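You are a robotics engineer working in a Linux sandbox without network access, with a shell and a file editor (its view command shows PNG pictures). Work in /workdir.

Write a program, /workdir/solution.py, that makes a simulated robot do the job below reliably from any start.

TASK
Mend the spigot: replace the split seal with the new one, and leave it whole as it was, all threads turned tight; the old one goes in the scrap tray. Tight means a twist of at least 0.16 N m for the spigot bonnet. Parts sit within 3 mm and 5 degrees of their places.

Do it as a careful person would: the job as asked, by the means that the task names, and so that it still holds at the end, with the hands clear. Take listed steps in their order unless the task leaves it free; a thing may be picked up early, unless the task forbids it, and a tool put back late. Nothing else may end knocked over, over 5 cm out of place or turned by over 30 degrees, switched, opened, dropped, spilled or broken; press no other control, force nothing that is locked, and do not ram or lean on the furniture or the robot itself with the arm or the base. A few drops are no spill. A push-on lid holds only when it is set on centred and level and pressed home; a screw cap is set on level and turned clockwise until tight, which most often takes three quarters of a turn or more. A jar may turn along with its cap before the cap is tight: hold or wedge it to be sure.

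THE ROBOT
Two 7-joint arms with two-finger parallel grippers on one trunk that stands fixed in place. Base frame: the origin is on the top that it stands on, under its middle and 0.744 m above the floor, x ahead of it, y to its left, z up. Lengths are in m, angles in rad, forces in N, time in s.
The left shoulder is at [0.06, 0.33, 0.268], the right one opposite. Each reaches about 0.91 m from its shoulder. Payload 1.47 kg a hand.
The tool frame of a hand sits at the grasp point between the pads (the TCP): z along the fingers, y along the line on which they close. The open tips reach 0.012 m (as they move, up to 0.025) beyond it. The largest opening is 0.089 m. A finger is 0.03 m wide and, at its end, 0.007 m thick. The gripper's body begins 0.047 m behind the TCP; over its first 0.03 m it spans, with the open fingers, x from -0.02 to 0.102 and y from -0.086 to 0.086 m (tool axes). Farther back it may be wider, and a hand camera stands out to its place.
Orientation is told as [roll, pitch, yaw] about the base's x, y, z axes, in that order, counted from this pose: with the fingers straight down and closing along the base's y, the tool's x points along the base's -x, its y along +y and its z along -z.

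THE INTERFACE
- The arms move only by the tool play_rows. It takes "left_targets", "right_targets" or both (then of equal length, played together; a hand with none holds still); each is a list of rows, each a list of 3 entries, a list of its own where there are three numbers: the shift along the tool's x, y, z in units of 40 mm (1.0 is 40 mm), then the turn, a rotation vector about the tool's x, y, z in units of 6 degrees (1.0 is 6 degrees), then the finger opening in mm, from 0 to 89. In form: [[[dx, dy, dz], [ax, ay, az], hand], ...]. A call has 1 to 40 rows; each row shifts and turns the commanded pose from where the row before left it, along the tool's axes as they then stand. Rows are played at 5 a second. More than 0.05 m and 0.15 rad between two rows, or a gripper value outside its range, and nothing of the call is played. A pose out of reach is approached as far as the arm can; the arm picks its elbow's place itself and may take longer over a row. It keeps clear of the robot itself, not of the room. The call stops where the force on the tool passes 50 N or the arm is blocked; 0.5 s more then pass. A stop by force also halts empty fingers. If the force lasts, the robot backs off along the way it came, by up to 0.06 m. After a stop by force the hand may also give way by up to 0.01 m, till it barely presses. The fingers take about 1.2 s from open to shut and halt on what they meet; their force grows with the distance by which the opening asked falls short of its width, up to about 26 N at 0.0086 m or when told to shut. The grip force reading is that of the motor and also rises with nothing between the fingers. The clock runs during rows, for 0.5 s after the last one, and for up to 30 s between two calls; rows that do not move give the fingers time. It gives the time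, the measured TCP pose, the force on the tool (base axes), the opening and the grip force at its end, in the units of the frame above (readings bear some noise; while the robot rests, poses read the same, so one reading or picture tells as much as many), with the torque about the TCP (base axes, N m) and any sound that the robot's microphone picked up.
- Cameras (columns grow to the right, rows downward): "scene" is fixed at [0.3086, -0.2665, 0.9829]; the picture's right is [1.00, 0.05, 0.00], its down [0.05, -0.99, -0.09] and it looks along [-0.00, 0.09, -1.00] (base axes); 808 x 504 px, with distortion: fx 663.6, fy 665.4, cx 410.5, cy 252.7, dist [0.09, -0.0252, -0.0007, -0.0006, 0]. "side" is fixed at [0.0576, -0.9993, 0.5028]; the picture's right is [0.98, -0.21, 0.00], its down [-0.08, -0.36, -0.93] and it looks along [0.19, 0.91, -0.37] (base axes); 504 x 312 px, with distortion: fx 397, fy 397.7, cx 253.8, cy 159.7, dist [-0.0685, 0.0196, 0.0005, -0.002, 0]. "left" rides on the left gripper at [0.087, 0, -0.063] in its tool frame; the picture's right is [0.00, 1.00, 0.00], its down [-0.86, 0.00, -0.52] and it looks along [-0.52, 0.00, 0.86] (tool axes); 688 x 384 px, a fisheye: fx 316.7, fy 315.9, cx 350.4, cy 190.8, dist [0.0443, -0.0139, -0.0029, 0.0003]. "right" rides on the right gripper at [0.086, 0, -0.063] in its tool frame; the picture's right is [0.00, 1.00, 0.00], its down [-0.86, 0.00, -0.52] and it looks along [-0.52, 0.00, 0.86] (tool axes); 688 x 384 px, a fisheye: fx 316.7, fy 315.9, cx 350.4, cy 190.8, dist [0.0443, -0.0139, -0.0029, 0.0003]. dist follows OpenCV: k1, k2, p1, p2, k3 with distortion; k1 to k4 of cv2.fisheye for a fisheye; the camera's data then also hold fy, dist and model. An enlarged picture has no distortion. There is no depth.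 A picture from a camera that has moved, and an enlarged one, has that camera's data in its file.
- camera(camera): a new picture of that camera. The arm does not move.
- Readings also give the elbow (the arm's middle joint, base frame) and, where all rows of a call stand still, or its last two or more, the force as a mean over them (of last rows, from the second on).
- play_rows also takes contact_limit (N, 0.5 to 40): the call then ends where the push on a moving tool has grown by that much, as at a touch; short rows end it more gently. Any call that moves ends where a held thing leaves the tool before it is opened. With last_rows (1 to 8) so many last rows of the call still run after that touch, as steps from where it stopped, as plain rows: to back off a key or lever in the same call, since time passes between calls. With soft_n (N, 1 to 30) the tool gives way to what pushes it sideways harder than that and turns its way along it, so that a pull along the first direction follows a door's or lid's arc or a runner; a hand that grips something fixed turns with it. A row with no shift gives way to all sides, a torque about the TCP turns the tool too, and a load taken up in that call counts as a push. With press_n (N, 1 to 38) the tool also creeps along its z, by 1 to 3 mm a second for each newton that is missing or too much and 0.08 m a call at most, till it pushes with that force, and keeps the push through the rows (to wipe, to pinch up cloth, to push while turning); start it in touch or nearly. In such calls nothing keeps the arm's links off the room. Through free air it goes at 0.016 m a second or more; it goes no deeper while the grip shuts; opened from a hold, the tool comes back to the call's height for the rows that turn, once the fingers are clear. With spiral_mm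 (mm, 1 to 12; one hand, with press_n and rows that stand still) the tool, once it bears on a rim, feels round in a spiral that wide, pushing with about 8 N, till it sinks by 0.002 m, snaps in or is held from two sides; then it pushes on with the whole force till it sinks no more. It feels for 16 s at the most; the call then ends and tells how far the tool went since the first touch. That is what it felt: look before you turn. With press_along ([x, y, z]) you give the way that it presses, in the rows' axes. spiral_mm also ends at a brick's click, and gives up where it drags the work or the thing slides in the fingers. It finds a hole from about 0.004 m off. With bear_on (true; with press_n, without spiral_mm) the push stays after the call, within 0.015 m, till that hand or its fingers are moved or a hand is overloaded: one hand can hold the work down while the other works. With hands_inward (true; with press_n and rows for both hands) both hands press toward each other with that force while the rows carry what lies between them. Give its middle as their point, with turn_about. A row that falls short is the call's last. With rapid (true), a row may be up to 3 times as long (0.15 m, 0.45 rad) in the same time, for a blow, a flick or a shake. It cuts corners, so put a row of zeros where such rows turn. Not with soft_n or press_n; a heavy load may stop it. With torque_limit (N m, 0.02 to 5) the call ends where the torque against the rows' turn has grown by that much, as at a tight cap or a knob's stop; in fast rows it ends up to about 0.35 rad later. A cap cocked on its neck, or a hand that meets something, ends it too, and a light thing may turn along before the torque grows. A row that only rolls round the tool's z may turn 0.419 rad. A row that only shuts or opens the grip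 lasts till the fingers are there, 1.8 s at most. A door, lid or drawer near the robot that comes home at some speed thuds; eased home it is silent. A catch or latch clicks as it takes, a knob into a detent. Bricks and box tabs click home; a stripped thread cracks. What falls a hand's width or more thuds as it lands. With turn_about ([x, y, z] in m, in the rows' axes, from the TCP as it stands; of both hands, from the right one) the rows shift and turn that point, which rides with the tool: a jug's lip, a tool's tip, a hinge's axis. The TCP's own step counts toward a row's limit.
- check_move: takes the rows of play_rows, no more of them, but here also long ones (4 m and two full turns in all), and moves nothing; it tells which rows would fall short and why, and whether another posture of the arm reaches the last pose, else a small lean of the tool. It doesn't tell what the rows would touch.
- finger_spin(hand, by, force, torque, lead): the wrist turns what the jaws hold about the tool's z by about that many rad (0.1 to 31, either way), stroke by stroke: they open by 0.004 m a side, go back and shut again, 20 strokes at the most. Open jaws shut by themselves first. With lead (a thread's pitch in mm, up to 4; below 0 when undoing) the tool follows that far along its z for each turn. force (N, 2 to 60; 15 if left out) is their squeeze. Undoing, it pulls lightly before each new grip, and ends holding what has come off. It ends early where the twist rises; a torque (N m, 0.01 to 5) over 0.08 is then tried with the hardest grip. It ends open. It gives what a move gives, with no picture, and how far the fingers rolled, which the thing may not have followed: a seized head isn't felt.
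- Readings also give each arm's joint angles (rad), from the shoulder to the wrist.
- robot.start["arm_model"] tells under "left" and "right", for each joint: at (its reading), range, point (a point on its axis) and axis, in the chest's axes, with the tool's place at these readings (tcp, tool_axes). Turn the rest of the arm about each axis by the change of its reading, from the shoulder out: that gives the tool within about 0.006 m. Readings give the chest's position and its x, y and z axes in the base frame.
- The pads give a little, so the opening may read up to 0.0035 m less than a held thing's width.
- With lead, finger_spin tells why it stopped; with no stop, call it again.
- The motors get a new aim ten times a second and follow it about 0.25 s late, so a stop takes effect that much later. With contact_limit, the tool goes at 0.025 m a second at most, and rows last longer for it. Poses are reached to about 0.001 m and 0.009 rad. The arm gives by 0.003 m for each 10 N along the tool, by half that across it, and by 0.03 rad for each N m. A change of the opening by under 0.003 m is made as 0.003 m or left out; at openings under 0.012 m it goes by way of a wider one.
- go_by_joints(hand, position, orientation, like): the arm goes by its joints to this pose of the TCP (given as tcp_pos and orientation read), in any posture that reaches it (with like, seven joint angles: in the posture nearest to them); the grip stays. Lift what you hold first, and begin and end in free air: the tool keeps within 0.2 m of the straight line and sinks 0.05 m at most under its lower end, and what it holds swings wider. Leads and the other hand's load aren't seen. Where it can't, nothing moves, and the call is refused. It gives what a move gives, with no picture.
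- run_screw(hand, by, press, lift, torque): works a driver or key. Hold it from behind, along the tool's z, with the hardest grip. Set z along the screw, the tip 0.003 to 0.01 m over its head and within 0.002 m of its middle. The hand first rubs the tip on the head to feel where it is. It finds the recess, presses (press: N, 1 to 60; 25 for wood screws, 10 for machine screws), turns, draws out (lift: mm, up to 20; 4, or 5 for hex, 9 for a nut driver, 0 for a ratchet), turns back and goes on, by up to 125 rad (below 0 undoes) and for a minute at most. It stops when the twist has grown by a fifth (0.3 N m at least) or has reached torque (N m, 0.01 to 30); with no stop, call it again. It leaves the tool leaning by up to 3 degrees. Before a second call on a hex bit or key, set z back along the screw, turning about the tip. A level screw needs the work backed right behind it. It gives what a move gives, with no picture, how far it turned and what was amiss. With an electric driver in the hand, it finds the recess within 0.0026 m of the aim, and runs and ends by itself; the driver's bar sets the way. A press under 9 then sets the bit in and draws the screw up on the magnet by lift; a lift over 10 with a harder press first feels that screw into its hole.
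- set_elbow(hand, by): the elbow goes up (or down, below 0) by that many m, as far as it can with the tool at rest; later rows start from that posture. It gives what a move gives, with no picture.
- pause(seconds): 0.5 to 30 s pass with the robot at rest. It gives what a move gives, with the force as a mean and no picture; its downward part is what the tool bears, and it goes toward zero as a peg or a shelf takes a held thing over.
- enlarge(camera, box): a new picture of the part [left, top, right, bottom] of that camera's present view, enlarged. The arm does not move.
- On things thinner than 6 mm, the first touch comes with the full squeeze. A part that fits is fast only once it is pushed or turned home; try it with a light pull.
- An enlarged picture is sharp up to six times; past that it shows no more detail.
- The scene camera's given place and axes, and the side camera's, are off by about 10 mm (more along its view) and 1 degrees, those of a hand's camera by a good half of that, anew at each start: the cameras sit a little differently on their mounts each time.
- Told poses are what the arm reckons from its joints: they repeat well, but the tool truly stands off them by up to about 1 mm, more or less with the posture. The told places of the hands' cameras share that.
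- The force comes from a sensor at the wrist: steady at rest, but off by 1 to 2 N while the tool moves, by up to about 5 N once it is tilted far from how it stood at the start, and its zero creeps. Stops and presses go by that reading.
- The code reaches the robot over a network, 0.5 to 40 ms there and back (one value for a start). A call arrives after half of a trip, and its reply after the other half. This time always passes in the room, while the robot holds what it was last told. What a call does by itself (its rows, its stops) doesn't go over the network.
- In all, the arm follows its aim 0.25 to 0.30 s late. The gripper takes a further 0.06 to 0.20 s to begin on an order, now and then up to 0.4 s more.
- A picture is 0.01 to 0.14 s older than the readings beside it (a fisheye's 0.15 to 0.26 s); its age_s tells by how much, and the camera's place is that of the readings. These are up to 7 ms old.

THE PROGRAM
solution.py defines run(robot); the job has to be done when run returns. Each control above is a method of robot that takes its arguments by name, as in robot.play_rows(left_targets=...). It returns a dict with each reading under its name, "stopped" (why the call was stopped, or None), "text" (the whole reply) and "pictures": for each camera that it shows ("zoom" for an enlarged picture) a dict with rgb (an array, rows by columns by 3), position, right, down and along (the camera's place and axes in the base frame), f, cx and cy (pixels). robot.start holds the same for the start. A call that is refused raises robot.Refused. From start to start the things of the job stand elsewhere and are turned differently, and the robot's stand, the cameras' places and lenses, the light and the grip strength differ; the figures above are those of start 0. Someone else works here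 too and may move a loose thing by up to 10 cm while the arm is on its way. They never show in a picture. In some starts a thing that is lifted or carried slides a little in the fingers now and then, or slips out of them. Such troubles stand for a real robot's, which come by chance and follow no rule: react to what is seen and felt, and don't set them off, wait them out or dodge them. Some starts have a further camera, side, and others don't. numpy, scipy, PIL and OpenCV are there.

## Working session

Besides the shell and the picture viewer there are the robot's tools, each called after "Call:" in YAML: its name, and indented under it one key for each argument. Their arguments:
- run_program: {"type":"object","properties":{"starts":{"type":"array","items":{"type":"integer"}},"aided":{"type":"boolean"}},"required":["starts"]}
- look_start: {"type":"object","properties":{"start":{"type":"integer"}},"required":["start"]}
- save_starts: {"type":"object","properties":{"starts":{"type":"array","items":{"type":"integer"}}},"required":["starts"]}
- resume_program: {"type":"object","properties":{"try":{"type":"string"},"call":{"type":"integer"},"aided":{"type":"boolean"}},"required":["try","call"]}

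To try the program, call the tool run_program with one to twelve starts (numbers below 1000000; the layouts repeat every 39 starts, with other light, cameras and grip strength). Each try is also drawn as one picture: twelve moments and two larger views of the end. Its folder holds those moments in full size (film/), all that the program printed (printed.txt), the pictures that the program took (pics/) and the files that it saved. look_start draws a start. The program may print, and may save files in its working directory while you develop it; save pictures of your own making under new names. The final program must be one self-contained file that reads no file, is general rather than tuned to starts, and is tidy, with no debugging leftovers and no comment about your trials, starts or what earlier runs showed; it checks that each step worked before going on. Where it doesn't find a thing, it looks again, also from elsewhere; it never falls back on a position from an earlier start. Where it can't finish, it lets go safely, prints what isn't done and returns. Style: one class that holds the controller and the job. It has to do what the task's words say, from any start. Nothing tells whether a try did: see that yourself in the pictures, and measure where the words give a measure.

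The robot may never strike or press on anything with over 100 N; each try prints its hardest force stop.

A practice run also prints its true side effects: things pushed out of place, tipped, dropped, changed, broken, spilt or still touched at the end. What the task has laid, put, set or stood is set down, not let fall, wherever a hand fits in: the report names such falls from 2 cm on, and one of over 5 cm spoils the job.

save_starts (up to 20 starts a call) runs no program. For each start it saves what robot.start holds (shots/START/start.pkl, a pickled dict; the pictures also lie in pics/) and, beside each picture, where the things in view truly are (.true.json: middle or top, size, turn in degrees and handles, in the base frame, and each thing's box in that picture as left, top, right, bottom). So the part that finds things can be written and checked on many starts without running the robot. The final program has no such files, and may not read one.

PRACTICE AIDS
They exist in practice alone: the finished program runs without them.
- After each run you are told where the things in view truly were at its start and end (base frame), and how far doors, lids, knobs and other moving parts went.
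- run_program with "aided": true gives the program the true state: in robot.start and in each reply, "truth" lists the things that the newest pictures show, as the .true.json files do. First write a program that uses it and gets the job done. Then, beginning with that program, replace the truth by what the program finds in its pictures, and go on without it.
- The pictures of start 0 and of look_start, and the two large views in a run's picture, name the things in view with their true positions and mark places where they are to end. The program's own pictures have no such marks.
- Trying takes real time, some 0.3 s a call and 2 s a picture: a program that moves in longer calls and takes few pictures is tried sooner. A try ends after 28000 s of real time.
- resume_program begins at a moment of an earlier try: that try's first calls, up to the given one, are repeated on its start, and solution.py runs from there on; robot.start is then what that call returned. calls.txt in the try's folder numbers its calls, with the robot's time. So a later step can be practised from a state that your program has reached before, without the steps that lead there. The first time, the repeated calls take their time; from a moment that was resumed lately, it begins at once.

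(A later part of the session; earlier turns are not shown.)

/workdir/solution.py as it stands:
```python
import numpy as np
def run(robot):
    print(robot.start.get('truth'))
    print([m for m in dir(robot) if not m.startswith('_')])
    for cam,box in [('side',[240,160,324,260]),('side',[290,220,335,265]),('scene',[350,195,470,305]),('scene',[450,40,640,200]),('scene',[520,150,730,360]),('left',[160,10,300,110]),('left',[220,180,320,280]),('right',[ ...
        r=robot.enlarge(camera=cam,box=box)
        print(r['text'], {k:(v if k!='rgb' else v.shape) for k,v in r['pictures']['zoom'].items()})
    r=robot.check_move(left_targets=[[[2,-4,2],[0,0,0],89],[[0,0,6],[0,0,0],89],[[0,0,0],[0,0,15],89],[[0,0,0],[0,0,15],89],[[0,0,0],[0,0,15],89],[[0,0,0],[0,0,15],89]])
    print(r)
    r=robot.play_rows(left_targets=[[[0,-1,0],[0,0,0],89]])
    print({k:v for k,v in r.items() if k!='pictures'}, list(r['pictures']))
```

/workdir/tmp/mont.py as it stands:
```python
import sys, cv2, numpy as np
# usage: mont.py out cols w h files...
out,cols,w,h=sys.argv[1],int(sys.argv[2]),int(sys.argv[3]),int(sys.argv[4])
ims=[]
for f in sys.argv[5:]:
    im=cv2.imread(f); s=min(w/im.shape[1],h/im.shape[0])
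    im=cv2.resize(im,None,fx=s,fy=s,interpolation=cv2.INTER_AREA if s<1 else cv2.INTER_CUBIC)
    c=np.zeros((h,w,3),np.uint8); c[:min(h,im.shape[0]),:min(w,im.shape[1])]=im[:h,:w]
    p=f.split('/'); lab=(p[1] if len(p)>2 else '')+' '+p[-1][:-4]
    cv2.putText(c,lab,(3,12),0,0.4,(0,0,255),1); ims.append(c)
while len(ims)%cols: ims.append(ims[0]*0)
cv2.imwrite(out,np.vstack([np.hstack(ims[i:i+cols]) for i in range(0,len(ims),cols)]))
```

View /workdir/tmp/a.png

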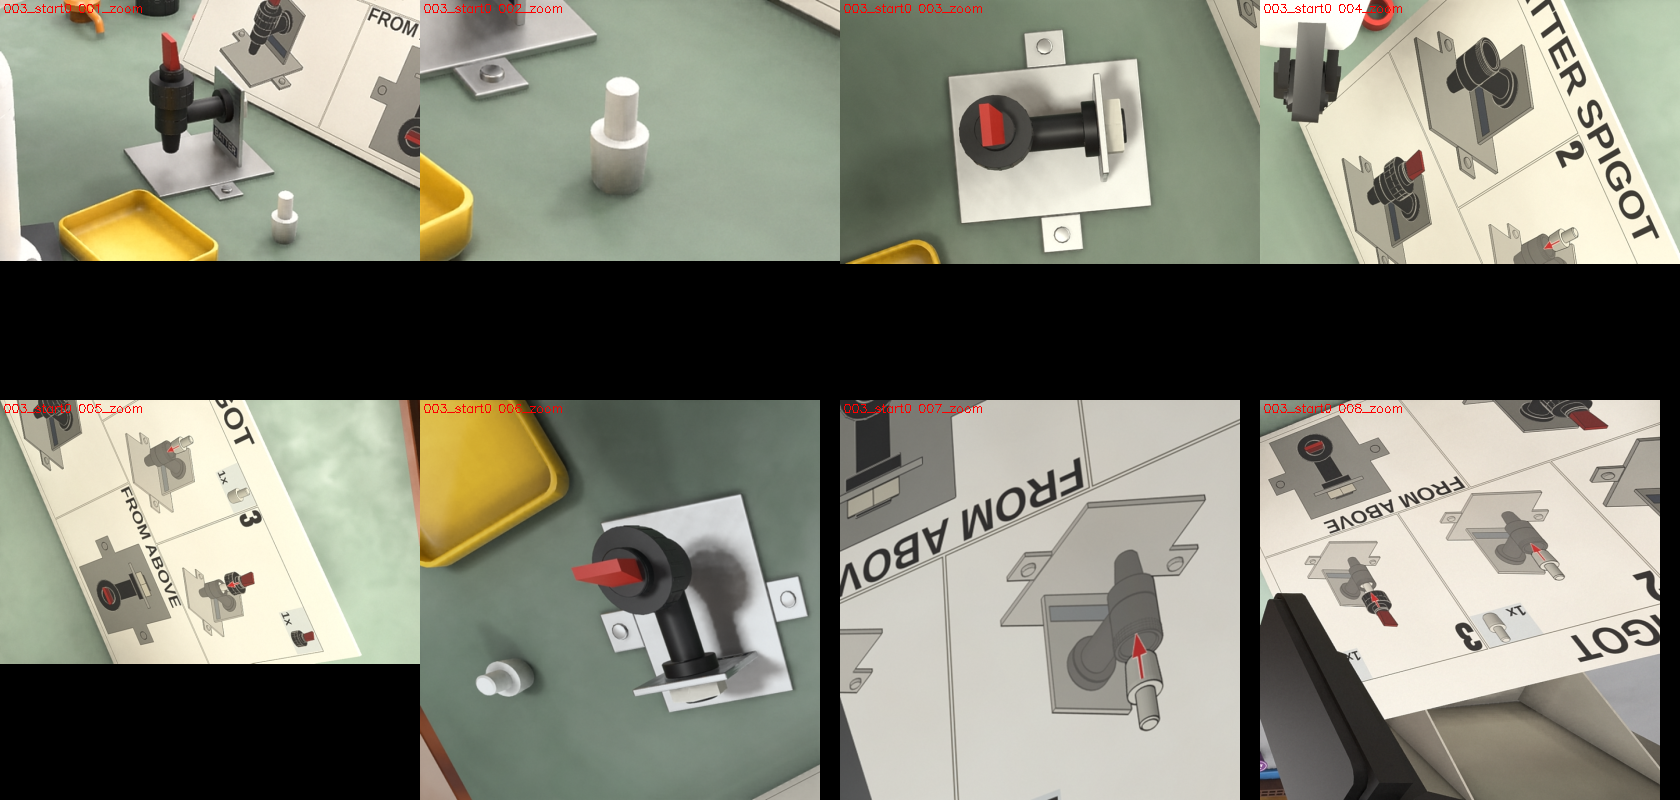

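```bash
cd /workdir; mkdir -p dev; cat > dev/base.py <<'E'
import numpy as np, cv2, pickle, json
from scipy.spatial.transform import Rotation as Rot
DOWN=np.diag([-1.,1.,-1.])
def down(yaw): return Rot.from_euler('z',yaw).as_matrix()@DOWN
class B:
    def __init__(s,robot):
        s.r=robot; s.st=dict(robot.start); s.truth={}; s.up(robot.start)
        s.grip={h:min(89,round(s.st[h+'_finger_gap']*1000)) if s.st[h+'_grasp_force']<5 else 0 for h in('left','right')}
        s.shots=[]
    def up(s,r):
        for k,v in r.items():
            if k not in('pictures',): s.st[k]=v
        for t in r.get('truth') or []: s.truth[t['name']]=t
        return r
    def pos(s,h): return np.array(s.st[h+'_tcp_pos'])
    def rot(s,h): return Rot.from_euler('xyz',s.st[h+'_orientation']).as_matrix()@DOWN
    def show(s,h,tag='',r=None):
        st=s.st
        extra=''
        if r is not None:
            extra=' | '.join(l for l in r['text'].split('\n') if not l.startswith(('left_','right_','chest','t:')) and 'joints allow' not in l)
        print(f"[{tag}] t={st['t']} p={st[h+'_tcp_pos']} o={st[h+'_orientation']} F={st[h+'_ft_force']} T={st[h+'_torque']} gap={st[h+'_finger_gap']} gf={st[h+'_grasp_force']} j7={st[h+'_joint angles'][6]} stop={st.get('stopped')} {extra}")
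    def rows(s,h,p,R,g,step=0.04,ang=0.14,p0=None,R0=None):
        p0=s.pos(h) if p0 is None else p0; R0=s.rot(h) if R0 is None else R0
        rv=Rot.from_matrix(R0.T@R).as_rotvec(); d=np.asarray(p)-p0
        n=max(1,int(np.ceil(max(np.linalg.norm(d)/step,np.linalg.norm(rv)/ang))))
        out=[]
        for i in range(n):
            Ri=R0@Rot.from_rotvec(rv*i/n).as_matrix()
            out.append([(Ri.T@d/n/0.04).tolist(),(np.degrees(rv/n)/6).tolist(),g])
        return out
    def play(s,h,rows,tag='',**kw):
        for i in range(0,len(rows),40):
            r=s.up(s.r.play_rows(**{h+'_targets':rows[i:i+40]},**kw))
            s.grip[h]=rows[-1][2]
            if r['stopped']: break
        s.show(h,tag,r)
        return r
    def move(s,h,p=None,R=None,g=None,step=0.04,ang=0.14,rest=0,tag='move',**kw):
        p=s.pos(h) if p is None else p; R=s.rot(h) if R is None else R; g=s.grip[h] if g is None else g
        return s.play(h,s.rows(h,p,R,g,step,ang)+[[[0,0,0],[0,0,0],g]]*rest,tag,**kw)
    def hand(s,h,g,n=3,**kw): return s.play(h,[[[0,0,0],[0,0,0],g]]*n,'hand',**kw)
    def call(s,h,name,**kw):
        try: r=s.up(getattr(s.r,name)(**kw))
        except s.r.Refused as e:
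            print('refused',name,e); return None
        s.show(h,name,r); return r
    def check(s,h,poses,g):
        p0,R0=s.pos(h),s.rot(h); rows=[]
        for p,R in poses:
            rows+=s.rows(h,p,R,g,9,9,p0,R0); p0,R0=np.array(p),R
        return s.r.check_move(**{h+'_targets':rows})['text']
    def snap(s,cam,box=None,tag=''):
        r=s.up(s.r.camera(camera=cam) if box is None else s.r.enlarge(camera=cam,box=box))
        pic=r['pictures'][cam if box is None else 'zoom']
        return pic
    def tr(s,*names):
        for n in names:
            t=s.truth.get(n)
            if t: print('   TRUE',n,t.get('centre',t.get('top')),t['size'],t['yaw'],t.get('tilt'),t.get('foot_top_z'))
E
cat > dev/e1.py <<'E'
def run(robot):
    b=B(robot); h='right'
    c=np.array(b.truth['spigot bonnet']['centre']); top=c[2]+0.031
    R=down(-0.6)
    b.move(h,[c[0],c[1],0.33],R,60)
    b.move(h,[c[0],c[1],top+0.04],R,60)
    b.snap(h)
    b.move(h,[c[0],c[1],top-0.040],R,60,contact_limit=5,rest=3)
    b.snap(h); b.snap('side')
    b.hand(h,0,4)
    b.snap(h)
    b.hand(h,0,8,soft_n=1)
    b.hand(h,50)
    b.call(h,'finger_spin',hand=h,by=-3.0,force=20,torque=0.6,lead=-3)
    b.snap(h); b.tr('spigot bonnet')
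    b.call(h,'finger_spin',hand=h,by=-12.0,force=20,torque=0.6,lead=-3)
    b.snap(h); b.tr('spigot bonnet')
    print(b.truth)
E
cat dev/base.py dev/e1.py > solution.py
```

```text
(no output)
```

Call:
run_program:
  starts: [33]
  aided: true

```text
start 33: the program ran to its end; ended at 78 s after 14 calls; force stops 0; side effects: none; picture: runs/004_start33/film.png
truly, at the start (base frame, m): new seal middle [0.545, -0.573, 0.015], turned 87.0 degrees; spigot bonnet middle [0.482, -0.434, 0.097], turned -48.0 degrees; scrap tray top [0.376, -0.281, -0.003], turned 104.0 degrees; pump plunger middle [0.41, 0.006, 0.045], turned -48.0 degrees; collar nut middle [0.339, -0.065, 0.005], turned -48.0 degrees; syrup server middle [0.26, 0.038, 0.043], turned -48.0 degrees; portion ring middle [0.415, -0.104, 0.0], turned -48.0 degrees; pump head middle [0.278, -0.146, 0.008], turned 42.0 degrees; leaflet middle [0.475, 0.231, 0.126], turned -48.0 degrees; valve ball middle [0.18, -0.06, 0.006], turned -48.0 degrees; valve ball middle [0.153, -0.03, 0.006], turned -48.0 degrees; ball rest middle [0.167, -0.045, -0.003], turned -48.0 degrees; pump cylinder middle [0.232, 0.189, 0.044], turned -48.0 degrees; scrap tray middle [0.376, -0.281, 0.004], turned -76.0 degrees; leaflet middle [0.704, -0.231, 0.126], turned -49.0 degrees
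truly, at the end (base frame, m): new seal middle [0.545, -0.573, 0.015], turned 87.0 degrees; spigot bonnet middle [0.482, -0.434, 0.102], turned 91.0 degrees; scrap tray top [0.376, -0.281, -0.003], turned 104.0 degrees; scrap tray middle [0.376, -0.281, 0.004], turned -76.0 degrees; pump plunger middle [0.41, 0.006, 0.045], turned -48.0 degrees; leaflet middle [0.704, -0.231, 0.126], turned -49.0 degrees; collar nut middle [0.339, -0.065, 0.005], turned -48.0 degrees; syrup server middle [0.26, 0.038, 0.043], turned -48.0 degrees; portion ring middle [0.415, -0.104, 0.0], turned -48.0 degrees; pump head middle [0.278, -0.146, 0.008], turned 42.0 degrees; leaflet middle [0.475, 0.231, 0.126], turned -48.0 degrees; valve ball middle [0.18, -0.06, 0.006], turned -48.0 degrees; valve ball middle [0.153, -0.03, 0.006], turned -48.0 degrees; ball rest middle [0.167, -0.045, -0.003], turned -48.0 degrees; pump cylinder middle [0.232, 0.189, 0.044], turned -48.0 degrees
, 0.1] T=[0.01, -0.01, 0.0] gap=0.05 gf=0.1 j7=2.786 stop=None 
[finger_spin] t=24.9 p=[0.4822, -0.4339, 0.0892] o=[0.0, 0.0, 2.409] F=[0.2, 0.2, 0.0] T=[-0.04, 0.03, 0.0] gap=0.058 gf=0.0 j7=0.178 stop=None fingers rolled: -3.002 | strokes: 2
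   TRUE spigot bonnet [0.482, -0.434, 0.098] [0.04, 0.04, 0.062] 124.0 0 [0.067, 0.129]
[finger_spin] t=77.6 p=[0.4819, -0.4339, 0.0938] o=[0.004, 0.0, -1.295] F=[0.1, 0.2, 0.1] T=[-0.03, 0.02, -0.01] gap=0.058 gf=0.0 j7=-2.337 stop=None fingers rolled: -12.008 | strokes: 5
   TRUE spigot bonnet [0.482, -0.434, 0.102] [0.04, 0.04, 0.062] 91.0 0 [0.071, 0.133]
{'new seal': {'name': 'new seal', 'centre': [0.545, -0.573, 0.015], 'size': [0.022, 0.022, 0.043], 'yaw': 87.0, 'tilt': 0, 'foot_top_z': [-0.007, 0.036]}, 'spigot bonnet': {'name': 'spigot bonnet', 'centre': [0.482, -0.434, 0.102], 'size': [0.04, 0.04, 0.062], 'yaw': 91.0, 'tilt': 0, 'foot_top_z': [0.071, 0.133]}, 'scrap tray': {'name': 'scrap tray', 'centre': [0.376, -0.281, 0.004], 'size': [0.09, 0.11, 0.022], 'yaw': -76.0, 'tilt': 0, 'foot_top_z': [-0.007, 0.015]}, 'pump plunger': {'name': 'pump plunger', 'centre': [0.41, 0.006, 0.045], 'size': [0.028, 0.028, 0.104], 'yaw': -48.0, 'tilt': 0, 'foot_top_z': [-0.007, 0.097]}, 'collar nut': {'name': 'collar nut', 'centre': [0.339, -0.065, 0.005], 'size': [0.056, 0.056, 0.023], 'yaw': -48.0, 'tilt': 0, 'foot_top_z': [-0.007, 0.016]}, 'syrup server': {'name': 'syrup server', 'centre': [0.26, 0.038, 0.043], 'size': [0.124, 0.124, 0.1], 'yaw': -48.0, 'tilt': 0, 'foot_top_z': [-0.007, 0.093]}, 'portion ring': {'name': 'portion ring', 'centre': [0.415, -0.104, 0.0], 'size': [0.03, 0.03, 0.014], 'yaw': -48.0, 'tilt': 0, 'foot_top_z': [-0.007, 0.007]}, 'pump head': {'name': 'pump head', 'centre': [0.278, -0.146, 0.008], 'size': [0.046, 0.095, 0.03], 'yaw': 42.0, 'tilt': 0, 'foot_top_z': [-0.007, 0.023]}, 'leaflet': {'name': 'leaflet', 'centre': [0.475, 0.231, 0.126], 'size': [0.42, 0.193, 0.265], 'yaw': -48.0, 'tilt': 0, 'foot_top_z': [-0.007, 0.259]}, 'valve ball': {'name':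 'valve ball', 'centre': [0.153, -0.03, 0.006], 'size': [0.013, 0.013, 0.013], 'yaw': -48.0, 'tilt': 0, 'foot_top_z': [0.0, 0.013]}, 'ball rest': {'name': 'ball rest', 'centre': [0.167, -0.045, -0.003], 'size': [0.076, 0.032, 0.008], 'yaw': -48.0, 'tilt': 0, 'foot_top_z': [-0.007, 0.001]}, 'pump cylinder': {'name': 'pump cylinder', 'centre': [0.232, 0.189, 0.044], 'size': [0.044, 0.044, 0.102], 'yaw': -48.0, 'tilt': 0, 'foot_top_z': [-0.007, 0.095]}}
```

```bash
cd /workdir; head -n -1 runs/004_start33/printed.txt; python3 tmp/mont.py tmp/a.png 2 688 384 $(ls runs/004_start33/pics/*.png | grep -v 000_)
```

```text
[move] t=1.8 p=[0.4823, -0.4335, 0.3303] o=[0.0, 0.004, -0.601] F=[0.3, 0.2, -0.2] T=[-0.04, 0.04, 0.0] gap=0.06 gf=0.0 j7=3.061 stop=None 
[move] t=3.3 p=[0.482, -0.4353, 0.1675] o=[-0.002, -0.003, -0.599] F=[-0.2, -0.2, -0.1] T=[0.02, -0.04, 0.0] gap=0.06 gf=0.1 j7=2.847 stop=None 
[move] t=7.7 p=[0.4823, -0.433, 0.0883] o=[-0.002, -0.003, -0.599] F=[0.0, 0.1, 0.0] T=[-0.02, 0.0, 0.0] gap=0.06 gf=0.1 j7=2.789 stop=None 
[hand] t=9.8 p=[0.482, -0.4335, 0.0884] o=[-0.004, -0.003, -0.599] F=[-0.7, -1.0, 0.1] T=[-0.02, 0.0, 0.02] gap=0.0388 gf=28.3 j7=2.787 stop=None 
[hand] t=11.9 p=[0.482, -0.4335, 0.0884] o=[-0.004, -0.003, -0.597] F=[-0.2, -0.5, 0.2] T=[0.0, 0.03, 0.08] gap=0.0388 gf=28.2 j7=2.786 stop=None 
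[hand] t=13.5 p=[0.4818, -0.4335, 0.0882] o=[0.002, -0.003, -0.601] F=[0.0, -0.1, 0.1] T=[0.01, -0.01, 0.0] gap=0.05 gf=0.1 j7=2.786 stop=None 
[finger_spin] t=24.9 p=[0.4822, -0.4339, 0.0892] o=[0.0, 0.0, 2.409] F=[0.2, 0.2, 0.0] T=[-0.04, 0.03, 0.0] gap=0.058 gf=0.0 j7=0.178 stop=None fingers rolled: -3.002 | strokes: 2
   TRUE spigot bonnet [0.482, -0.434, 0.098] [0.04, 0.04, 0.062] 124.0 0 [0.067, 0.129]
[finger_spin] t=77.6 p=[0.4819, -0.4339, 0.0938] o=[0.004, 0.0, -1.295] F=[0.1, 0.2, 0.1] T=[-0.03, 0.02, -0.01] gap=0.058 gf=0.0 j7=-2.337 stop=None fingers rolled: -12.008 | strokes: 5
   TRUE spigot bonnet [0.482, -0.434, 0.102] [0.04, 0.04, 0.062] 91.0 0 [0.071, 0.133]
```

View /workdir/tmp/a.png

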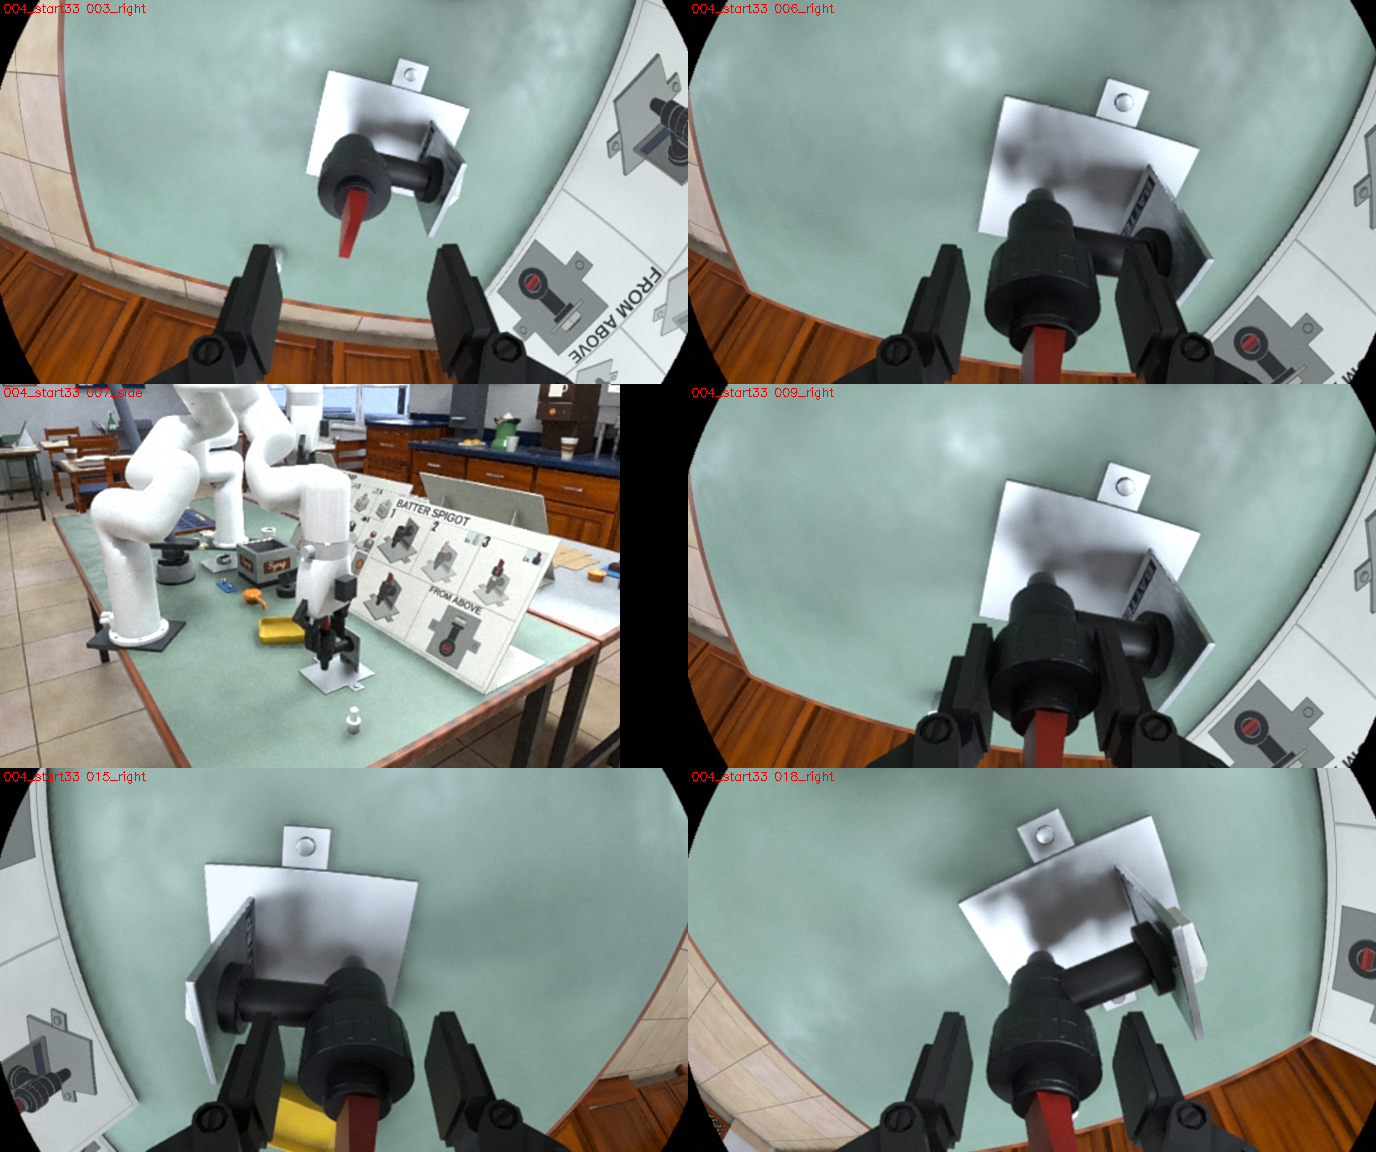

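```bash
cd /workdir; cat > dev/e1.py <<'E'
def run(robot):
    b=B(robot); h='right'
    for k in range(12):
        b.hand(h,0,3)
        p=b.pos(h)
        r=b.move(h,p+[0,0,0.006],g=0,step=0.001,contact_limit=4)
        b.tr('spigot bonnet')
        if not r['stopped']: break
        b.move(h,p)
        b.hand(h,50,1)
        j=b.st[h+'_joint angles'][6]
        if j<0:
            b.move(h,p,b.rot(h)@Rot.from_rotvec([0,0,3]).as_matrix())
        b.hand(h,0,1)
        b.move(h,p+[0,0,0.0005],b.rot(h)@Rot.from_rotvec([0,0,-1]).as_matrix())
    b.move(h,p+[0,0,0.03],step=0.01)
    b.snap(h); b.snap('side',[310,220,370,310])
    b.move(h,p+[0,0,0.07],step=0.01)
    b.snap(h); b.snap(h,[280,120,420,260]); b.snap('side',[310,200,370,290])
    print(list(b.truth)); b.tr('spigot bonnet','split seal')
E
cat dev/base.py dev/e1.py > solution.py; cat runs/004_start33/calls.txt
```

```text
1 1.8 s play_rows
2 3.3 s play_rows
3 3.4 s camera
4 7.7 s play_rows
5 7.7 s camera
6 7.8 s camera
7 9.8 s play_rows
8 9.8 s camera
9 11.9 s play_rows
10 13.5 s play_rows
11 24.9 s finger_spin
12 24.9 s camera
13 77.6 s finger_spin
14 77.6 s camera
```

Call:
resume_program:
  try: "004_start33"
  call: 13
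  aided: true

```text
start 33: the program ran to its end; ended at 127 s after 35 calls; force stops 0; side effects: spigot bonnet is still touched; picture: runs/005_start33/film.png
truly, at the start (base frame, m): new seal middle [0.545, -0.573, 0.015], turned 87.0 degrees; spigot bonnet middle [0.482, -0.434, 0.097], turned -48.0 degrees; scrap tray top [0.376, -0.281, -0.003], turned 104.0 degrees; pump plunger middle [0.41, 0.006, 0.045], turned -48.0 degrees; collar nut middle [0.339, -0.065, 0.005], turned -48.0 degrees; syrup server middle [0.26, 0.038, 0.043], turned -48.0 degrees; portion ring middle [0.415, -0.104, 0.0], turned -48.0 degrees; pump head middle [0.278, -0.146, 0.008], turned 42.0 degrees; leaflet middle [0.475, 0.231, 0.126], turned -48.0 degrees; valve ball middle [0.18, -0.06, 0.006], turned -48.0 degrees; valve ball middle [0.153, -0.03, 0.006], turned -48.0 degrees; ball rest middle [0.167, -0.045, -0.003], turned -48.0 degrees; pump cylinder middle [0.232, 0.189, 0.044], turned -48.0 degrees; scrap tray middle [0.376, -0.281, 0.004], turned -76.0 degrees; leaflet middle [0.704, -0.231, 0.126], turned -49.0 degrees
truly, at the end (base frame, m): new seal middle [0.545, -0.573, 0.015], turned 87.0 degrees; spigot bonnet middle [0.483, -0.433, 0.173], turned -40.0 degrees; split seal middle [0.482, -0.434, 0.073], turned -48.0 degrees; scrap tray top [0.376, -0.281, -0.003], turned 104.0 degrees; scrap tray middle [0.376, -0.281, 0.004], turned -76.0 degrees; pump plunger middle [0.41, 0.006, 0.045], turned -48.0 degrees; leaflet middle [0.704, -0.231, 0.126], turned -49.0 degrees; collar nut middle [0.339, -0.065, 0.005], turned -48.0 degrees; syrup server middle [0.26, 0.038, 0.043], turned -48.0 degrees; portion ring middle [0.415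, -0.104, 0.0], turned -48.0 degrees; pump head middle [0.278, -0.146, 0.008], turned 42.0 degrees; leaflet middle [0.475, 0.231, 0.126], turned -48.0 degrees; valve ball middle [0.18, -0.06, 0.006], turned -48.0 degrees; valve ball middle [0.153, -0.03, 0.006], turned -48.0 degrees; ball rest middle [0.167, -0.045, -0.003], turned -48.0 degrees; pump cylinder middle [0.232, 0.189, 0.044], turned -48.0 degrees
0.05, 0.05, -0.01] gap=0.04 gf=28.3 j7=1.145 stop=None 
[move] t=111.9 p=[0.4815, -0.4333, 0.0947] o=[-0.002, -0.004, 1.995] F=[-1.7, 2.4, -0.1] T=[0.06, 0.12, -0.02] gap=0.04 gf=28.2 j7=0.218 stop=None 
[hand] t=113.0 p=[0.4815, -0.4333, 0.0947] o=[-0.002, -0.004, 1.995] F=[-1.3, 2.1, 0.1] T=[0.07, 0.17, 0.01] gap=0.04 gf=28.0 j7=0.218 stop=None 
[move] t=114.3 p=[0.4816, -0.4333, 0.0947] o=[0.0, -0.004, 1.995] F=[-3.6, 3.8, 0.1] T=[-0.03, 0.1, -0.01] gap=0.04 gf=27.9 j7=0.22 stop=stopped in row 4 (right hand): the force on the tool changed by as much as was asked; the commanded pose now lies on the row's line, as far along as the tool got stopped in row 4 (right hand): the force on the tool changed by as much as was asked; the commanded pose now lies on the row's line, as far along as the tool got
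   TRUE spigot bonnet [0.482, -0.434, 0.102] [0.04, 0.04, 0.062] -97.0 0 [0.071, 0.133]
[move] t=115.1 p=[0.4816, -0.4333, 0.0947] o=[0.002, -0.003, 1.995] F=[-3.6, 3.9, 0.1] T=[-0.07, 0.12, 0.0] gap=0.04 gf=27.9 j7=0.22 stop=None 
[hand] t=117.1 p=[0.4816, -0.4333, 0.0946] o=[0.002, -0.003, 1.995] F=[0.3, 0.1, -0.1] T=[-0.03, 0.05, -0.01] gap=0.05 gf=0.1 j7=0.222 stop=None 
[hand] t=118.4 p=[0.4816, -0.4333, 0.0947] o=[0.002, -0.003, 1.995] F=[0.3, 0.0, 0.5] T=[-0.01, 0.04, -0.01] gap=0.04 gf=28.0 j7=0.222 stop=None 
[move] t=120.6 p=[0.4816, -0.4341, 0.095] o=[0.0, 0.0, 2.997] F=[-1.7, 2.3, 0.0] T=[0.01, 0.09, 0.0] gap=0.04 gf=28.2 j7=-0.661 stop=None 
[hand] t=121.7 p=[0.4816, -0.4341, 0.095] o=[0.0, 0.0, 2.997] F=[-1.8, 2.2, 0.0] T=[0.02, 0.09, 0.0] gap=0.04 gf=27.6 j7=-0.661 stop=None 
[move] t=123.7 p=[0.482, -0.4347, 0.102] o=[0.002, 0.001, 2.991] F=[-0.6, 0.5, -0.6] T=[-0.03, 0.0, -0.01] gap=0.04 gf=28.6 j7=-0.651 stop=None 
   TRUE spigot bonnet [0.483, -0.435, 0.11] [0.04, 0.04, 0.062] -40.0 0 [0.079, 0.141]
[move] t=124.8 p=[0.4809, -0.434, 0.1249] o=[0.002, 0.001, 2.991] F=[0.1, 0.0, -0.4] T=[-0.01, 0.02, -0.01] gap=0.04 gf=28.0 j7=-0.625 stop=None 
[move] t=126.5 p=[0.4819, -0.433, 0.1654] o=[0.002, 0.003, 2.993] F=[0.2, -0.1, -0.5] T=[0.01, 0.03, -0.01] gap=0.04 gf=27.9 j7=-0.597 stop=None 
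['new seal', 'spigot bonnet', 'scrap tray', 'pump plunger', 'leaflet', 'collar nut', 'syrup server', 'portion ring', 'pump head', 'valve ball', 'ball rest', 'pump cylinder', 'split seal']
   TRUE spigot bonnet [0.483, -0.433, 0.173] [0.04, 0.04, 0.062] -40.0 0 [0.142, 0.204]
   TRUE split seal [0.482, -0.434, 0.073] [0.022, 0.022, 0.043] -48.0 0 [0.051, 0.094]
```

```bash
cd /workdir; cut -c1-175 runs/005_start33/printed.txt | head -42; python3 tmp/mont.py tmp/a.png 3 560 384 $(ls runs/005_start33/pics/*.png | tail -5)
```

```text
[hand] t=79.3 p=[0.482, -0.4339, 0.0937] o=[0.004, 0.0, -1.295] F=[-0.1, 0.1, 0.3] T=[-0.03, 0.01, 0.0] gap=0.0384 gf=27.8 j7=-2.337 stop=None 
[move] t=80.4 p=[0.482, -0.4339, 0.0937] o=[0.004, 0.0, -1.295] F=[0.3, 0.0, 0.1] T=[-0.03, 0.05, -0.01] gap=0.0384 gf=28.1 j7=-2.339 stop=stopped in row 2 (right hand): the f
   TRUE spigot bonnet [0.482, -0.434, 0.102] [0.04, 0.04, 0.062] 91.0 0 [0.07, 0.133]
[move] t=81.1 p=[0.482, -0.4339, 0.0937] o=[0.002, 0.0, -1.295] F=[0.3, 0.1, 0.1] T=[-0.05, 0.05, 0.0] gap=0.0384 gf=28.0 j7=-2.337 stop=None 
[hand] t=82.3 p=[0.4819, -0.4339, 0.0936] o=[0.002, 0.0, -1.295] F=[0.0, 0.2, 0.0] T=[-0.04, 0.0, 0.0] gap=0.05 gf=0.0 j7=-2.339 stop=None 
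[move] t=87.2 p=[0.482, -0.4343, 0.0937] o=[-0.002, 0.005, 1.99] F=[0.2, 0.2, 0.0] T=[-0.03, 0.03, -0.01] gap=0.05 gf=0.1 j7=0.218 stop=None 
[hand] t=89.1 p=[0.4822, -0.4344, 0.0938] o=[-0.002, 0.003, 1.99] F=[2.4, -1.5, -0.1] T=[-0.1, -0.07, 0.0] gap=0.0396 gf=27.1 j7=0.218 stop=None 
[move] t=91.2 p=[0.4825, -0.4339, 0.0941] o=[-0.003, 0.005, 2.99] F=[4.5, -2.3, 0.1] T=[0.01, 0.09, -0.04] gap=0.0396 gf=27.1 j7=-0.667 stop=None 
[hand] t=92.4 p=[0.4825, -0.4339, 0.0941] o=[-0.003, 0.005, 2.99] F=[4.2, -2.2, -0.1] T=[-0.03, 0.06, -0.04] gap=0.0396 gf=26.8 j7=-0.667 stop=None 
[move] t=93.6 p=[0.4825, -0.4339, 0.0941] o=[-0.005, 0.005, 2.99] F=[0.9, -0.1, -0.1] T=[0.0, 0.05, -0.04] gap=0.0396 gf=26.8 j7=-0.667 stop=stopped in row 3 (right hand): the
   TRUE spigot bonnet [0.482, -0.434, 0.102] [0.04, 0.04, 0.062] 148.0 0 [0.071, 0.133]
[move] t=94.3 p=[0.4825, -0.4339, 0.094] o=[-0.005, 0.005, 2.99] F=[3.0, -2.1, 0.0] T=[0.06, 0.09, -0.03] gap=0.0396 gf=26.7 j7=-0.667 stop=None 
[hand] t=95.5 p=[0.4817, -0.4332, 0.0941] o=[-0.005, 0.006, 2.988] F=[0.3, 0.3, -0.1] T=[-0.05, 0.05, -0.01] gap=0.0496 gf=0.0 j7=-0.667 stop=None 
[move] t=100.4 p=[0.4817, -0.4337, 0.0942] o=[0.002, -0.009, -0.012] F=[0.2, 0.3, -0.1] T=[-0.05, 0.03, -0.01] gap=0.0496 gf=0.0 j7=2.1 stop=None 
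[hand] t=102.1 p=[0.4816, -0.4337, 0.0942] o=[0.0, -0.005, -0.009] F=[0.2, 0.2, 0.1] T=[-0.04, 0.03, -0.01] gap=0.04 gf=26.7 j7=2.098 stop=None 
[move] t=104.2 p=[0.4818, -0.434, 0.0945] o=[0.0, -0.005, 0.992] F=[-1.9, -1.7, 0.3] T=[-0.03, 0.02, -0.04] gap=0.04 gf=27.3 j7=1.14 stop=None 
[hand] t=105.4 p=[0.4818, -0.434, 0.0945] o=[-0.002, -0.005, 0.992] F=[-2.0, -1.8, 0.4] T=[-0.04, -0.02, -0.04] gap=0.04 gf=27.0 j7=1.14 stop=None 
[move] t=106.7 p=[0.4818, -0.434, 0.0945] o=[-0.003, -0.005, 0.991] F=[-0.7, -0.5, -0.2] T=[-0.09, -0.04, 0.01] gap=0.04 gf=26.9 j7=1.14 stop=stopped in row 4 (right hand): th
   TRUE spigot bonnet [0.482, -0.434, 0.102] [0.04, 0.04, 0.062] -154.0 0 [0.071, 0.133]
[move] t=107.4 p=[0.4818, -0.434, 0.0945] o=[-0.003, -0.005, 0.99] F=[-1.9, -1.5, 0.1] T=[-0.06, -0.03, 0.02] gap=0.04 gf=26.7 j7=1.141 stop=None 
[hand] t=108.6 p=[0.4823, -0.4335, 0.0944] o=[-0.003, -0.005, 0.99] F=[0.2, 0.0, -0.1] T=[-0.02, 0.03, -0.01] gap=0.05 gf=0.0 j7=1.143 stop=None 
[hand] t=109.7 p=[0.4821, -0.4333, 0.0945] o=[-0.002, -0.005, 0.99] F=[0.2, 0.2, 0.2] T=[-0.05, 0.05, -0.01] gap=0.04 gf=28.3 j7=1.145 stop=None 
[move] t=111.9 p=[0.4815, -0.4333, 0.0947] o=[-0.002, -0.004, 1.995] F=[-1.7, 2.4, -0.1] T=[0.06, 0.12, -0.02] gap=0.04 gf=28.2 j7=0.218 stop=None 
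[hand] t=113.0 p=[0.4815, -0.4333, 0.0947] o=[-0.002, -0.004, 1.995] F=[-1.3, 2.1, 0.1] T=[0.07, 0.17, 0.01] gap=0.04 gf=28.0 j7=0.218 stop=None 
[move] t=114.3 p=[0.4816, -0.4333, 0.0947] o=[0.0, -0.004, 1.995] F=[-3.6, 3.8, 0.1] T=[-0.03, 0.1, -0.01] gap=0.04 gf=27.9 j7=0.22 stop=stopped in row 4 (right hand): the for
   TRUE spigot bonnet [0.482, -0.434, 0.102] [0.04, 0.04, 0.062] -97.0 0 [0.071, 0.133]
[move] t=115.1 p=[0.4816, -0.4333, 0.0947] o=[0.002, -0.003, 1.995] F=[-3.6, 3.9, 0.1] T=[-0.07, 0.12, 0.0] gap=0.04 gf=27.9 j7=0.22 stop=None 
[hand] t=117.1 p=[0.4816, -0.4333, 0.0946] o=[0.002, -0.003, 1.995] F=[0.3, 0.1, -0.1] T=[-0.03, 0.05, -0.01] gap=0.05 gf=0.1 j7=0.222 stop=None 
[hand] t=118.4 p=[0.4816, -0.4333, 0.0947] o=[0.002, -0.003, 1.995] F=[0.3, 0.0, 0.5] T=[-0.01, 0.04, -0.01] gap=0.04 gf=28.0 j7=0.222 stop=None 
[move] t=120.6 p=[0.4816, -0.4341, 0.095] o=[0.0, 0.0, 2.997] F=[-1.7, 2.3, 0.0] T=[0.01, 0.09, 0.0] gap=0.04 gf=28.2 j7=-0.661 stop=None 
[hand] t=121.7 p=[0.4816, -0.4341, 0.095] o=[0.0, 0.0, 2.997] F=[-1.8, 2.2, 0.0] T=[0.02, 0.09, 0.0] gap=0.04 gf=27.6 j7=-0.661 stop=None 
[move] t=123.7 p=[0.482, -0.4347, 0.102] o=[0.002, 0.001, 2.991] F=[-0.6, 0.5, -0.6] T=[-0.03, 0.0, -0.01] gap=0.04 gf=28.6 j7=-0.651 stop=None 
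   TRUE spigot bonnet [0.483, -0.435, 0.11] [0.04, 0.04, 0.062] -40.0 0 [0.079, 0.141]
[move] t=124.8 p=[0.4809, -0.434, 0.1249] o=[0.002, 0.001, 2.991] F=[0.1, 0.0, -0.4] T=[-0.01, 0.02, -0.01] gap=0.04 gf=28.0 j7=-0.625 stop=None 
[move] t=126.5 p=[0.4819, -0.433, 0.1654] o=[0.002, 0.003, 2.993] F=[0.2, -0.1, -0.5] T=[0.01, 0.03, -0.01] gap=0.04 gf=27.9 j7=-0.597 stop=None 
['new seal', 'spigot bonnet', 'scrap tray', 'pump plunger', 'leaflet', 'collar nut', 'syrup server', 'portion ring', 'pump head', 'valve ball', 'ball rest', 'pump cylinder', '
   TRUE spigot bonnet [0.483, -0.433, 0.173] [0.04, 0.04, 0.062] -40.0 0 [0.142, 0.204]
   TRUE split seal [0.482, -0.434, 0.073] [0.022, 0.022, 0.043] -48.0 0 [0.051, 0.094]
```

View /workdir/tmp/a.png

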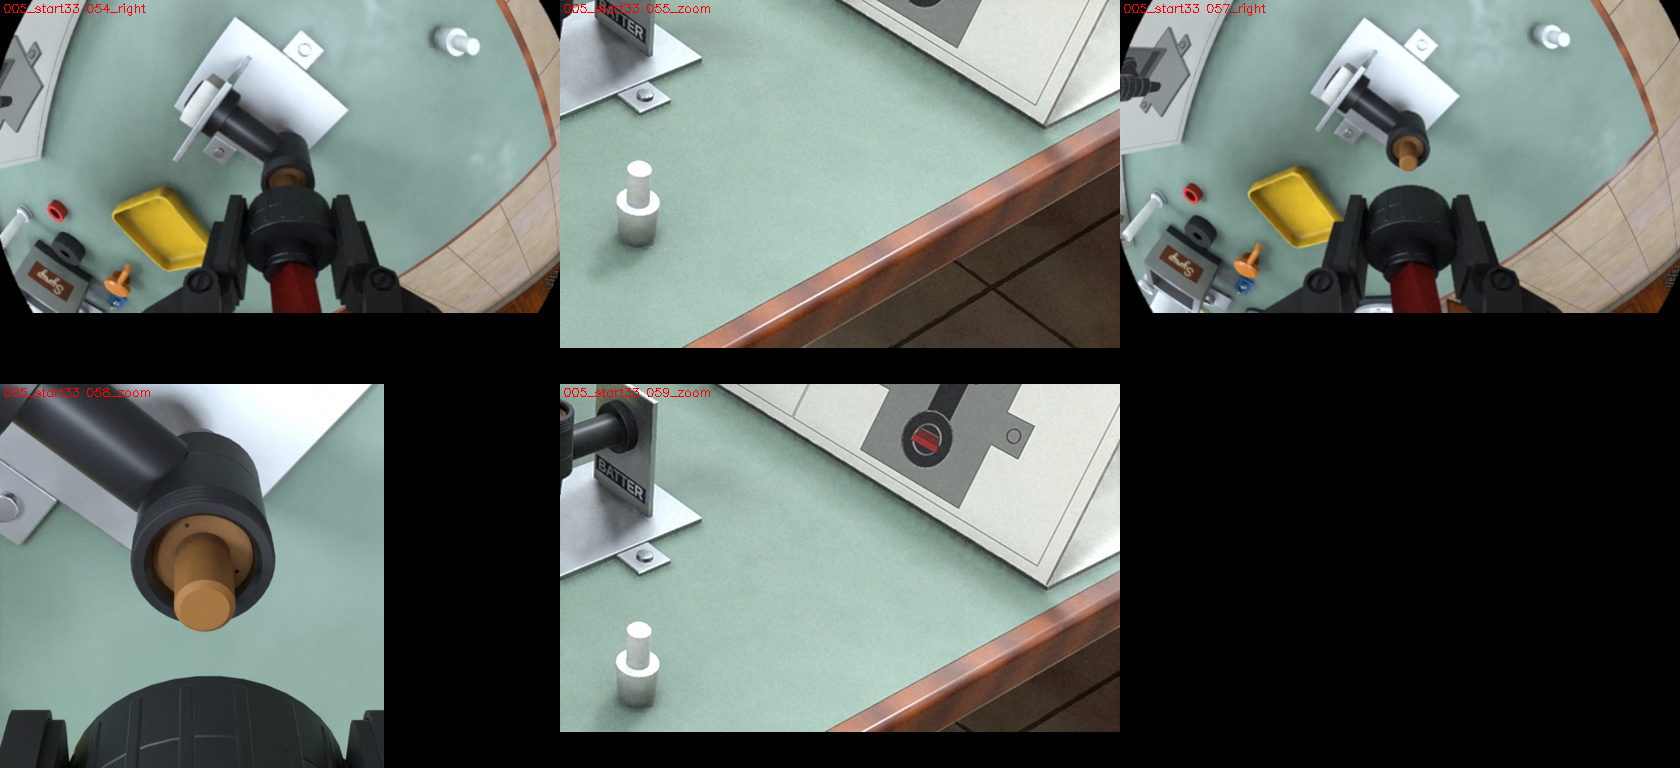

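```bash
cd /workdir; cat > dev/e1.py <<'E'
def run(robot):
    b=B(robot); h='right'
    for k in range(9):
        b.call(h,'finger_spin',hand=h,by=-2.5,force=20,torque=0.6,lead=-3)
        if b.st[h+'_finger_gap']<0.045: print("HOLDING")
        b.hand(h,0,1)
        b.tr('spigot bonnet')
        p=b.pos(h)
        b.play(h,[[[0,0,-0.025],[0,0,0],0]]*3+[[[0,0,0],[0,0,0],0]]*3,'pull')
        b.tr('spigot bonnet')
        b.play(h,[[[0,0,0.025],[0,0,0],0]]*3+[[[0,0,0],[0,0,0],0]]*3,'back')
E
cat dev/base.py dev/e1.py > solution.py
```

```text
(no output)
```

Call:
resume_program:
  try: "004_start33"
  call: 10
  aided: true

```text
start 33: the program ran to its end; ended at 219 s after 36 calls; force stops 0; side effects: spigot bonnet is still touched; picture: runs/006_start33/film.png
truly, at the start (base frame, m): new seal middle [0.545, -0.573, 0.015], turned 87.0 degrees; spigot bonnet middle [0.482, -0.434, 0.097], turned -48.0 degrees; scrap tray top [0.376, -0.281, -0.003], turned 104.0 degrees; pump plunger middle [0.41, 0.006, 0.045], turned -48.0 degrees; collar nut middle [0.339, -0.065, 0.005], turned -48.0 degrees; syrup server middle [0.26, 0.038, 0.043], turned -48.0 degrees; portion ring middle [0.415, -0.104, 0.0], turned -48.0 degrees; pump head middle [0.278, -0.146, 0.008], turned 42.0 degrees; leaflet middle [0.475, 0.231, 0.126], turned -48.0 degrees; valve ball middle [0.18, -0.06, 0.006], turned -48.0 degrees; valve ball middle [0.153, -0.03, 0.006], turned -48.0 degrees; ball rest middle [0.167, -0.045, -0.003], turned -48.0 degrees; pump cylinder middle [0.232, 0.189, 0.044], turned -48.0 degrees; scrap tray middle [0.376, -0.281, 0.004], turned -76.0 degrees; leaflet middle [0.704, -0.231, 0.126], turned -49.0 degrees
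truly, at the end (base frame, m): new seal middle [0.545, -0.573, 0.015], turned 87.0 degrees; spigot bonnet middle [0.482, -0.434, 0.103], turned -3.0 degrees; scrap tray top [0.376, -0.281, -0.003], turned 104.0 degrees; scrap tray middle [0.376, -0.281, 0.004], turned -76.0 degrees; pump plunger middle [0.41, 0.006, 0.045], turned -48.0 degrees; leaflet middle [0.704, -0.231, 0.126], turned -49.0 degrees; collar nut middle [0.339, -0.065, 0.005], turned -48.0 degrees; syrup server middle [0.26, 0.038, 0.043], turned -48.0 degrees; portion ring middle [0.415, -0.104, 0.0], turned -48.0 degrees; pump head middle [0.278, -0.146, 0.008], turned 42.0 degrees; leaflet middle [0.475, 0.231, 0.126], turned -48.0 degrees; valve ball middle [0.18, -0.06, 0.006], turned -48.0 degrees; valve ball middle [0.153, -0.03, 0.006], turned -48.0 degrees; ball rest middle [0.167, -0.045, -0.003], turned -48.0 degrees; pump cylinder middle [0.232, 0.189, 0.044], turned -48.0 degrees
rs rolled: -2.496 | strokes: 2
[hand] t=167.1 p=[0.4822, -0.4339, 0.0942] o=[-0.007, 0.011, -1.002] F=[0.1, 0.3, 0.1] T=[-0.03, 0.02, -0.01] gap=0.0388 gf=27.3 j7=-2.639 stop=None 
   TRUE spigot bonnet [0.482, -0.434, 0.102] [0.04, 0.04, 0.062] -131.0 0 [0.071, 0.133]
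[pull] t=168.9 p=[0.4822, -0.4339, 0.0943] o=[-0.009, 0.009, -1.002] F=[4.8, -1.2, -8.8] T=[-0.05, -0.02, -0.01] gap=0.0388 gf=27.3 j7=-2.637 stop=None 
   TRUE spigot bonnet [0.482, -0.434, 0.102] [0.04, 0.04, 0.062] -131.0 0 [0.071, 0.133]
[back] t=170.6 p=[0.4822, -0.4339, 0.0943] o=[-0.009, 0.011, -1.002] F=[0.2, 0.4, 0.0] T=[-0.04, 0.04, 0.01] gap=0.0388 gf=27.2 j7=-2.639 stop=None 
[finger_spin] t=186.6 p=[0.482, -0.4333, 0.1004] o=[-0.008, 0.016, -0.824] F=[0.0, 0.2, -0.3] T=[-0.04, 0.0, -0.01] gap=0.0388 gf=26.9 j7=-2.775 stop=it has come off its thread and is still held fingers rolled: -2.286 | strokes: 2 | stopped: it has come off its thread and is still held
HOLDING
[hand] t=187.3 p=[0.482, -0.4333, 0.1003] o=[-0.008, 0.016, -0.824] F=[0.2, 0.2, -0.3] T=[-0.04, 0.04, -0.01] gap=0.0388 gf=27.2 j7=-2.775 stop=None 
   TRUE spigot bonnet [0.482, -0.434, 0.108] [0.04, 0.04, 0.062] 0.0 1 [0.077, 0.14]
[pull] t=189.1 p=[0.4817, -0.4338, 0.1035] o=[-0.008, 0.016, -0.824] F=[0.2, 0.2, -0.4] T=[-0.04, 0.03, -0.01] gap=0.0388 gf=26.0 j7=-2.765 stop=None 
   TRUE spigot bonnet [0.482, -0.434, 0.111] [0.04, 0.04, 0.062] 0.0 1 [0.08, 0.143]
[back] t=190.8 p=[0.4817, -0.4339, 0.1004] o=[-0.008, 0.016, -0.824] F=[0.2, 0.1, 0.0] T=[-0.03, 0.04, 0.0] gap=0.0388 gf=27.1 j7=-2.775 stop=None 
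[finger_spin] t=213.3 p=[0.4833, -0.4324, 0.1006] o=[-0.012, -0.014, -2.339] F=[0.0, 0.0, 0.2] T=[-0.02, 0.0, 0.0] gap=0.0584 gf=0.1 j7=-1.482 stop=the twist at the wrist rose to the torque asked for fingers rolled: -0.506 | strokes: 2 | stopped: the twist at the wrist rose to the torque asked for
[hand] t=215.2 p=[0.4833, -0.4324, 0.1007] o=[-0.012, -0.014, -2.339] F=[-0.1, 0.2, 0.6] T=[-0.01, 0.0, -0.04] gap=0.0392 gf=27.4 j7=-1.48 stop=None 
   TRUE spigot bonnet [0.482, -0.434, 0.103] [0.04, 0.04, 0.062] -3.0 0 [0.072, 0.134]
[pull] t=216.9 p=[0.4835, -0.4326, 0.1037] o=[-0.012, -0.014, -2.339] F=[-0.1, 0.1, -0.2] T=[-0.02, -0.01, -0.01] gap=0.0392 gf=27.5 j7=-1.477 stop=None 
   TRUE spigot bonnet [0.482, -0.434, 0.106] [0.04, 0.04, 0.062] -3.0 0 [0.075, 0.137]
[back] t=218.7 p=[0.4832, -0.4328, 0.1008] o=[-0.012, -0.014, -2.339] F=[0.2, 0.4, 0.4] T=[-0.03, 0.0, 0.0] gap=0.0392 gf=27.2 j7=-1.482 stop=None
```

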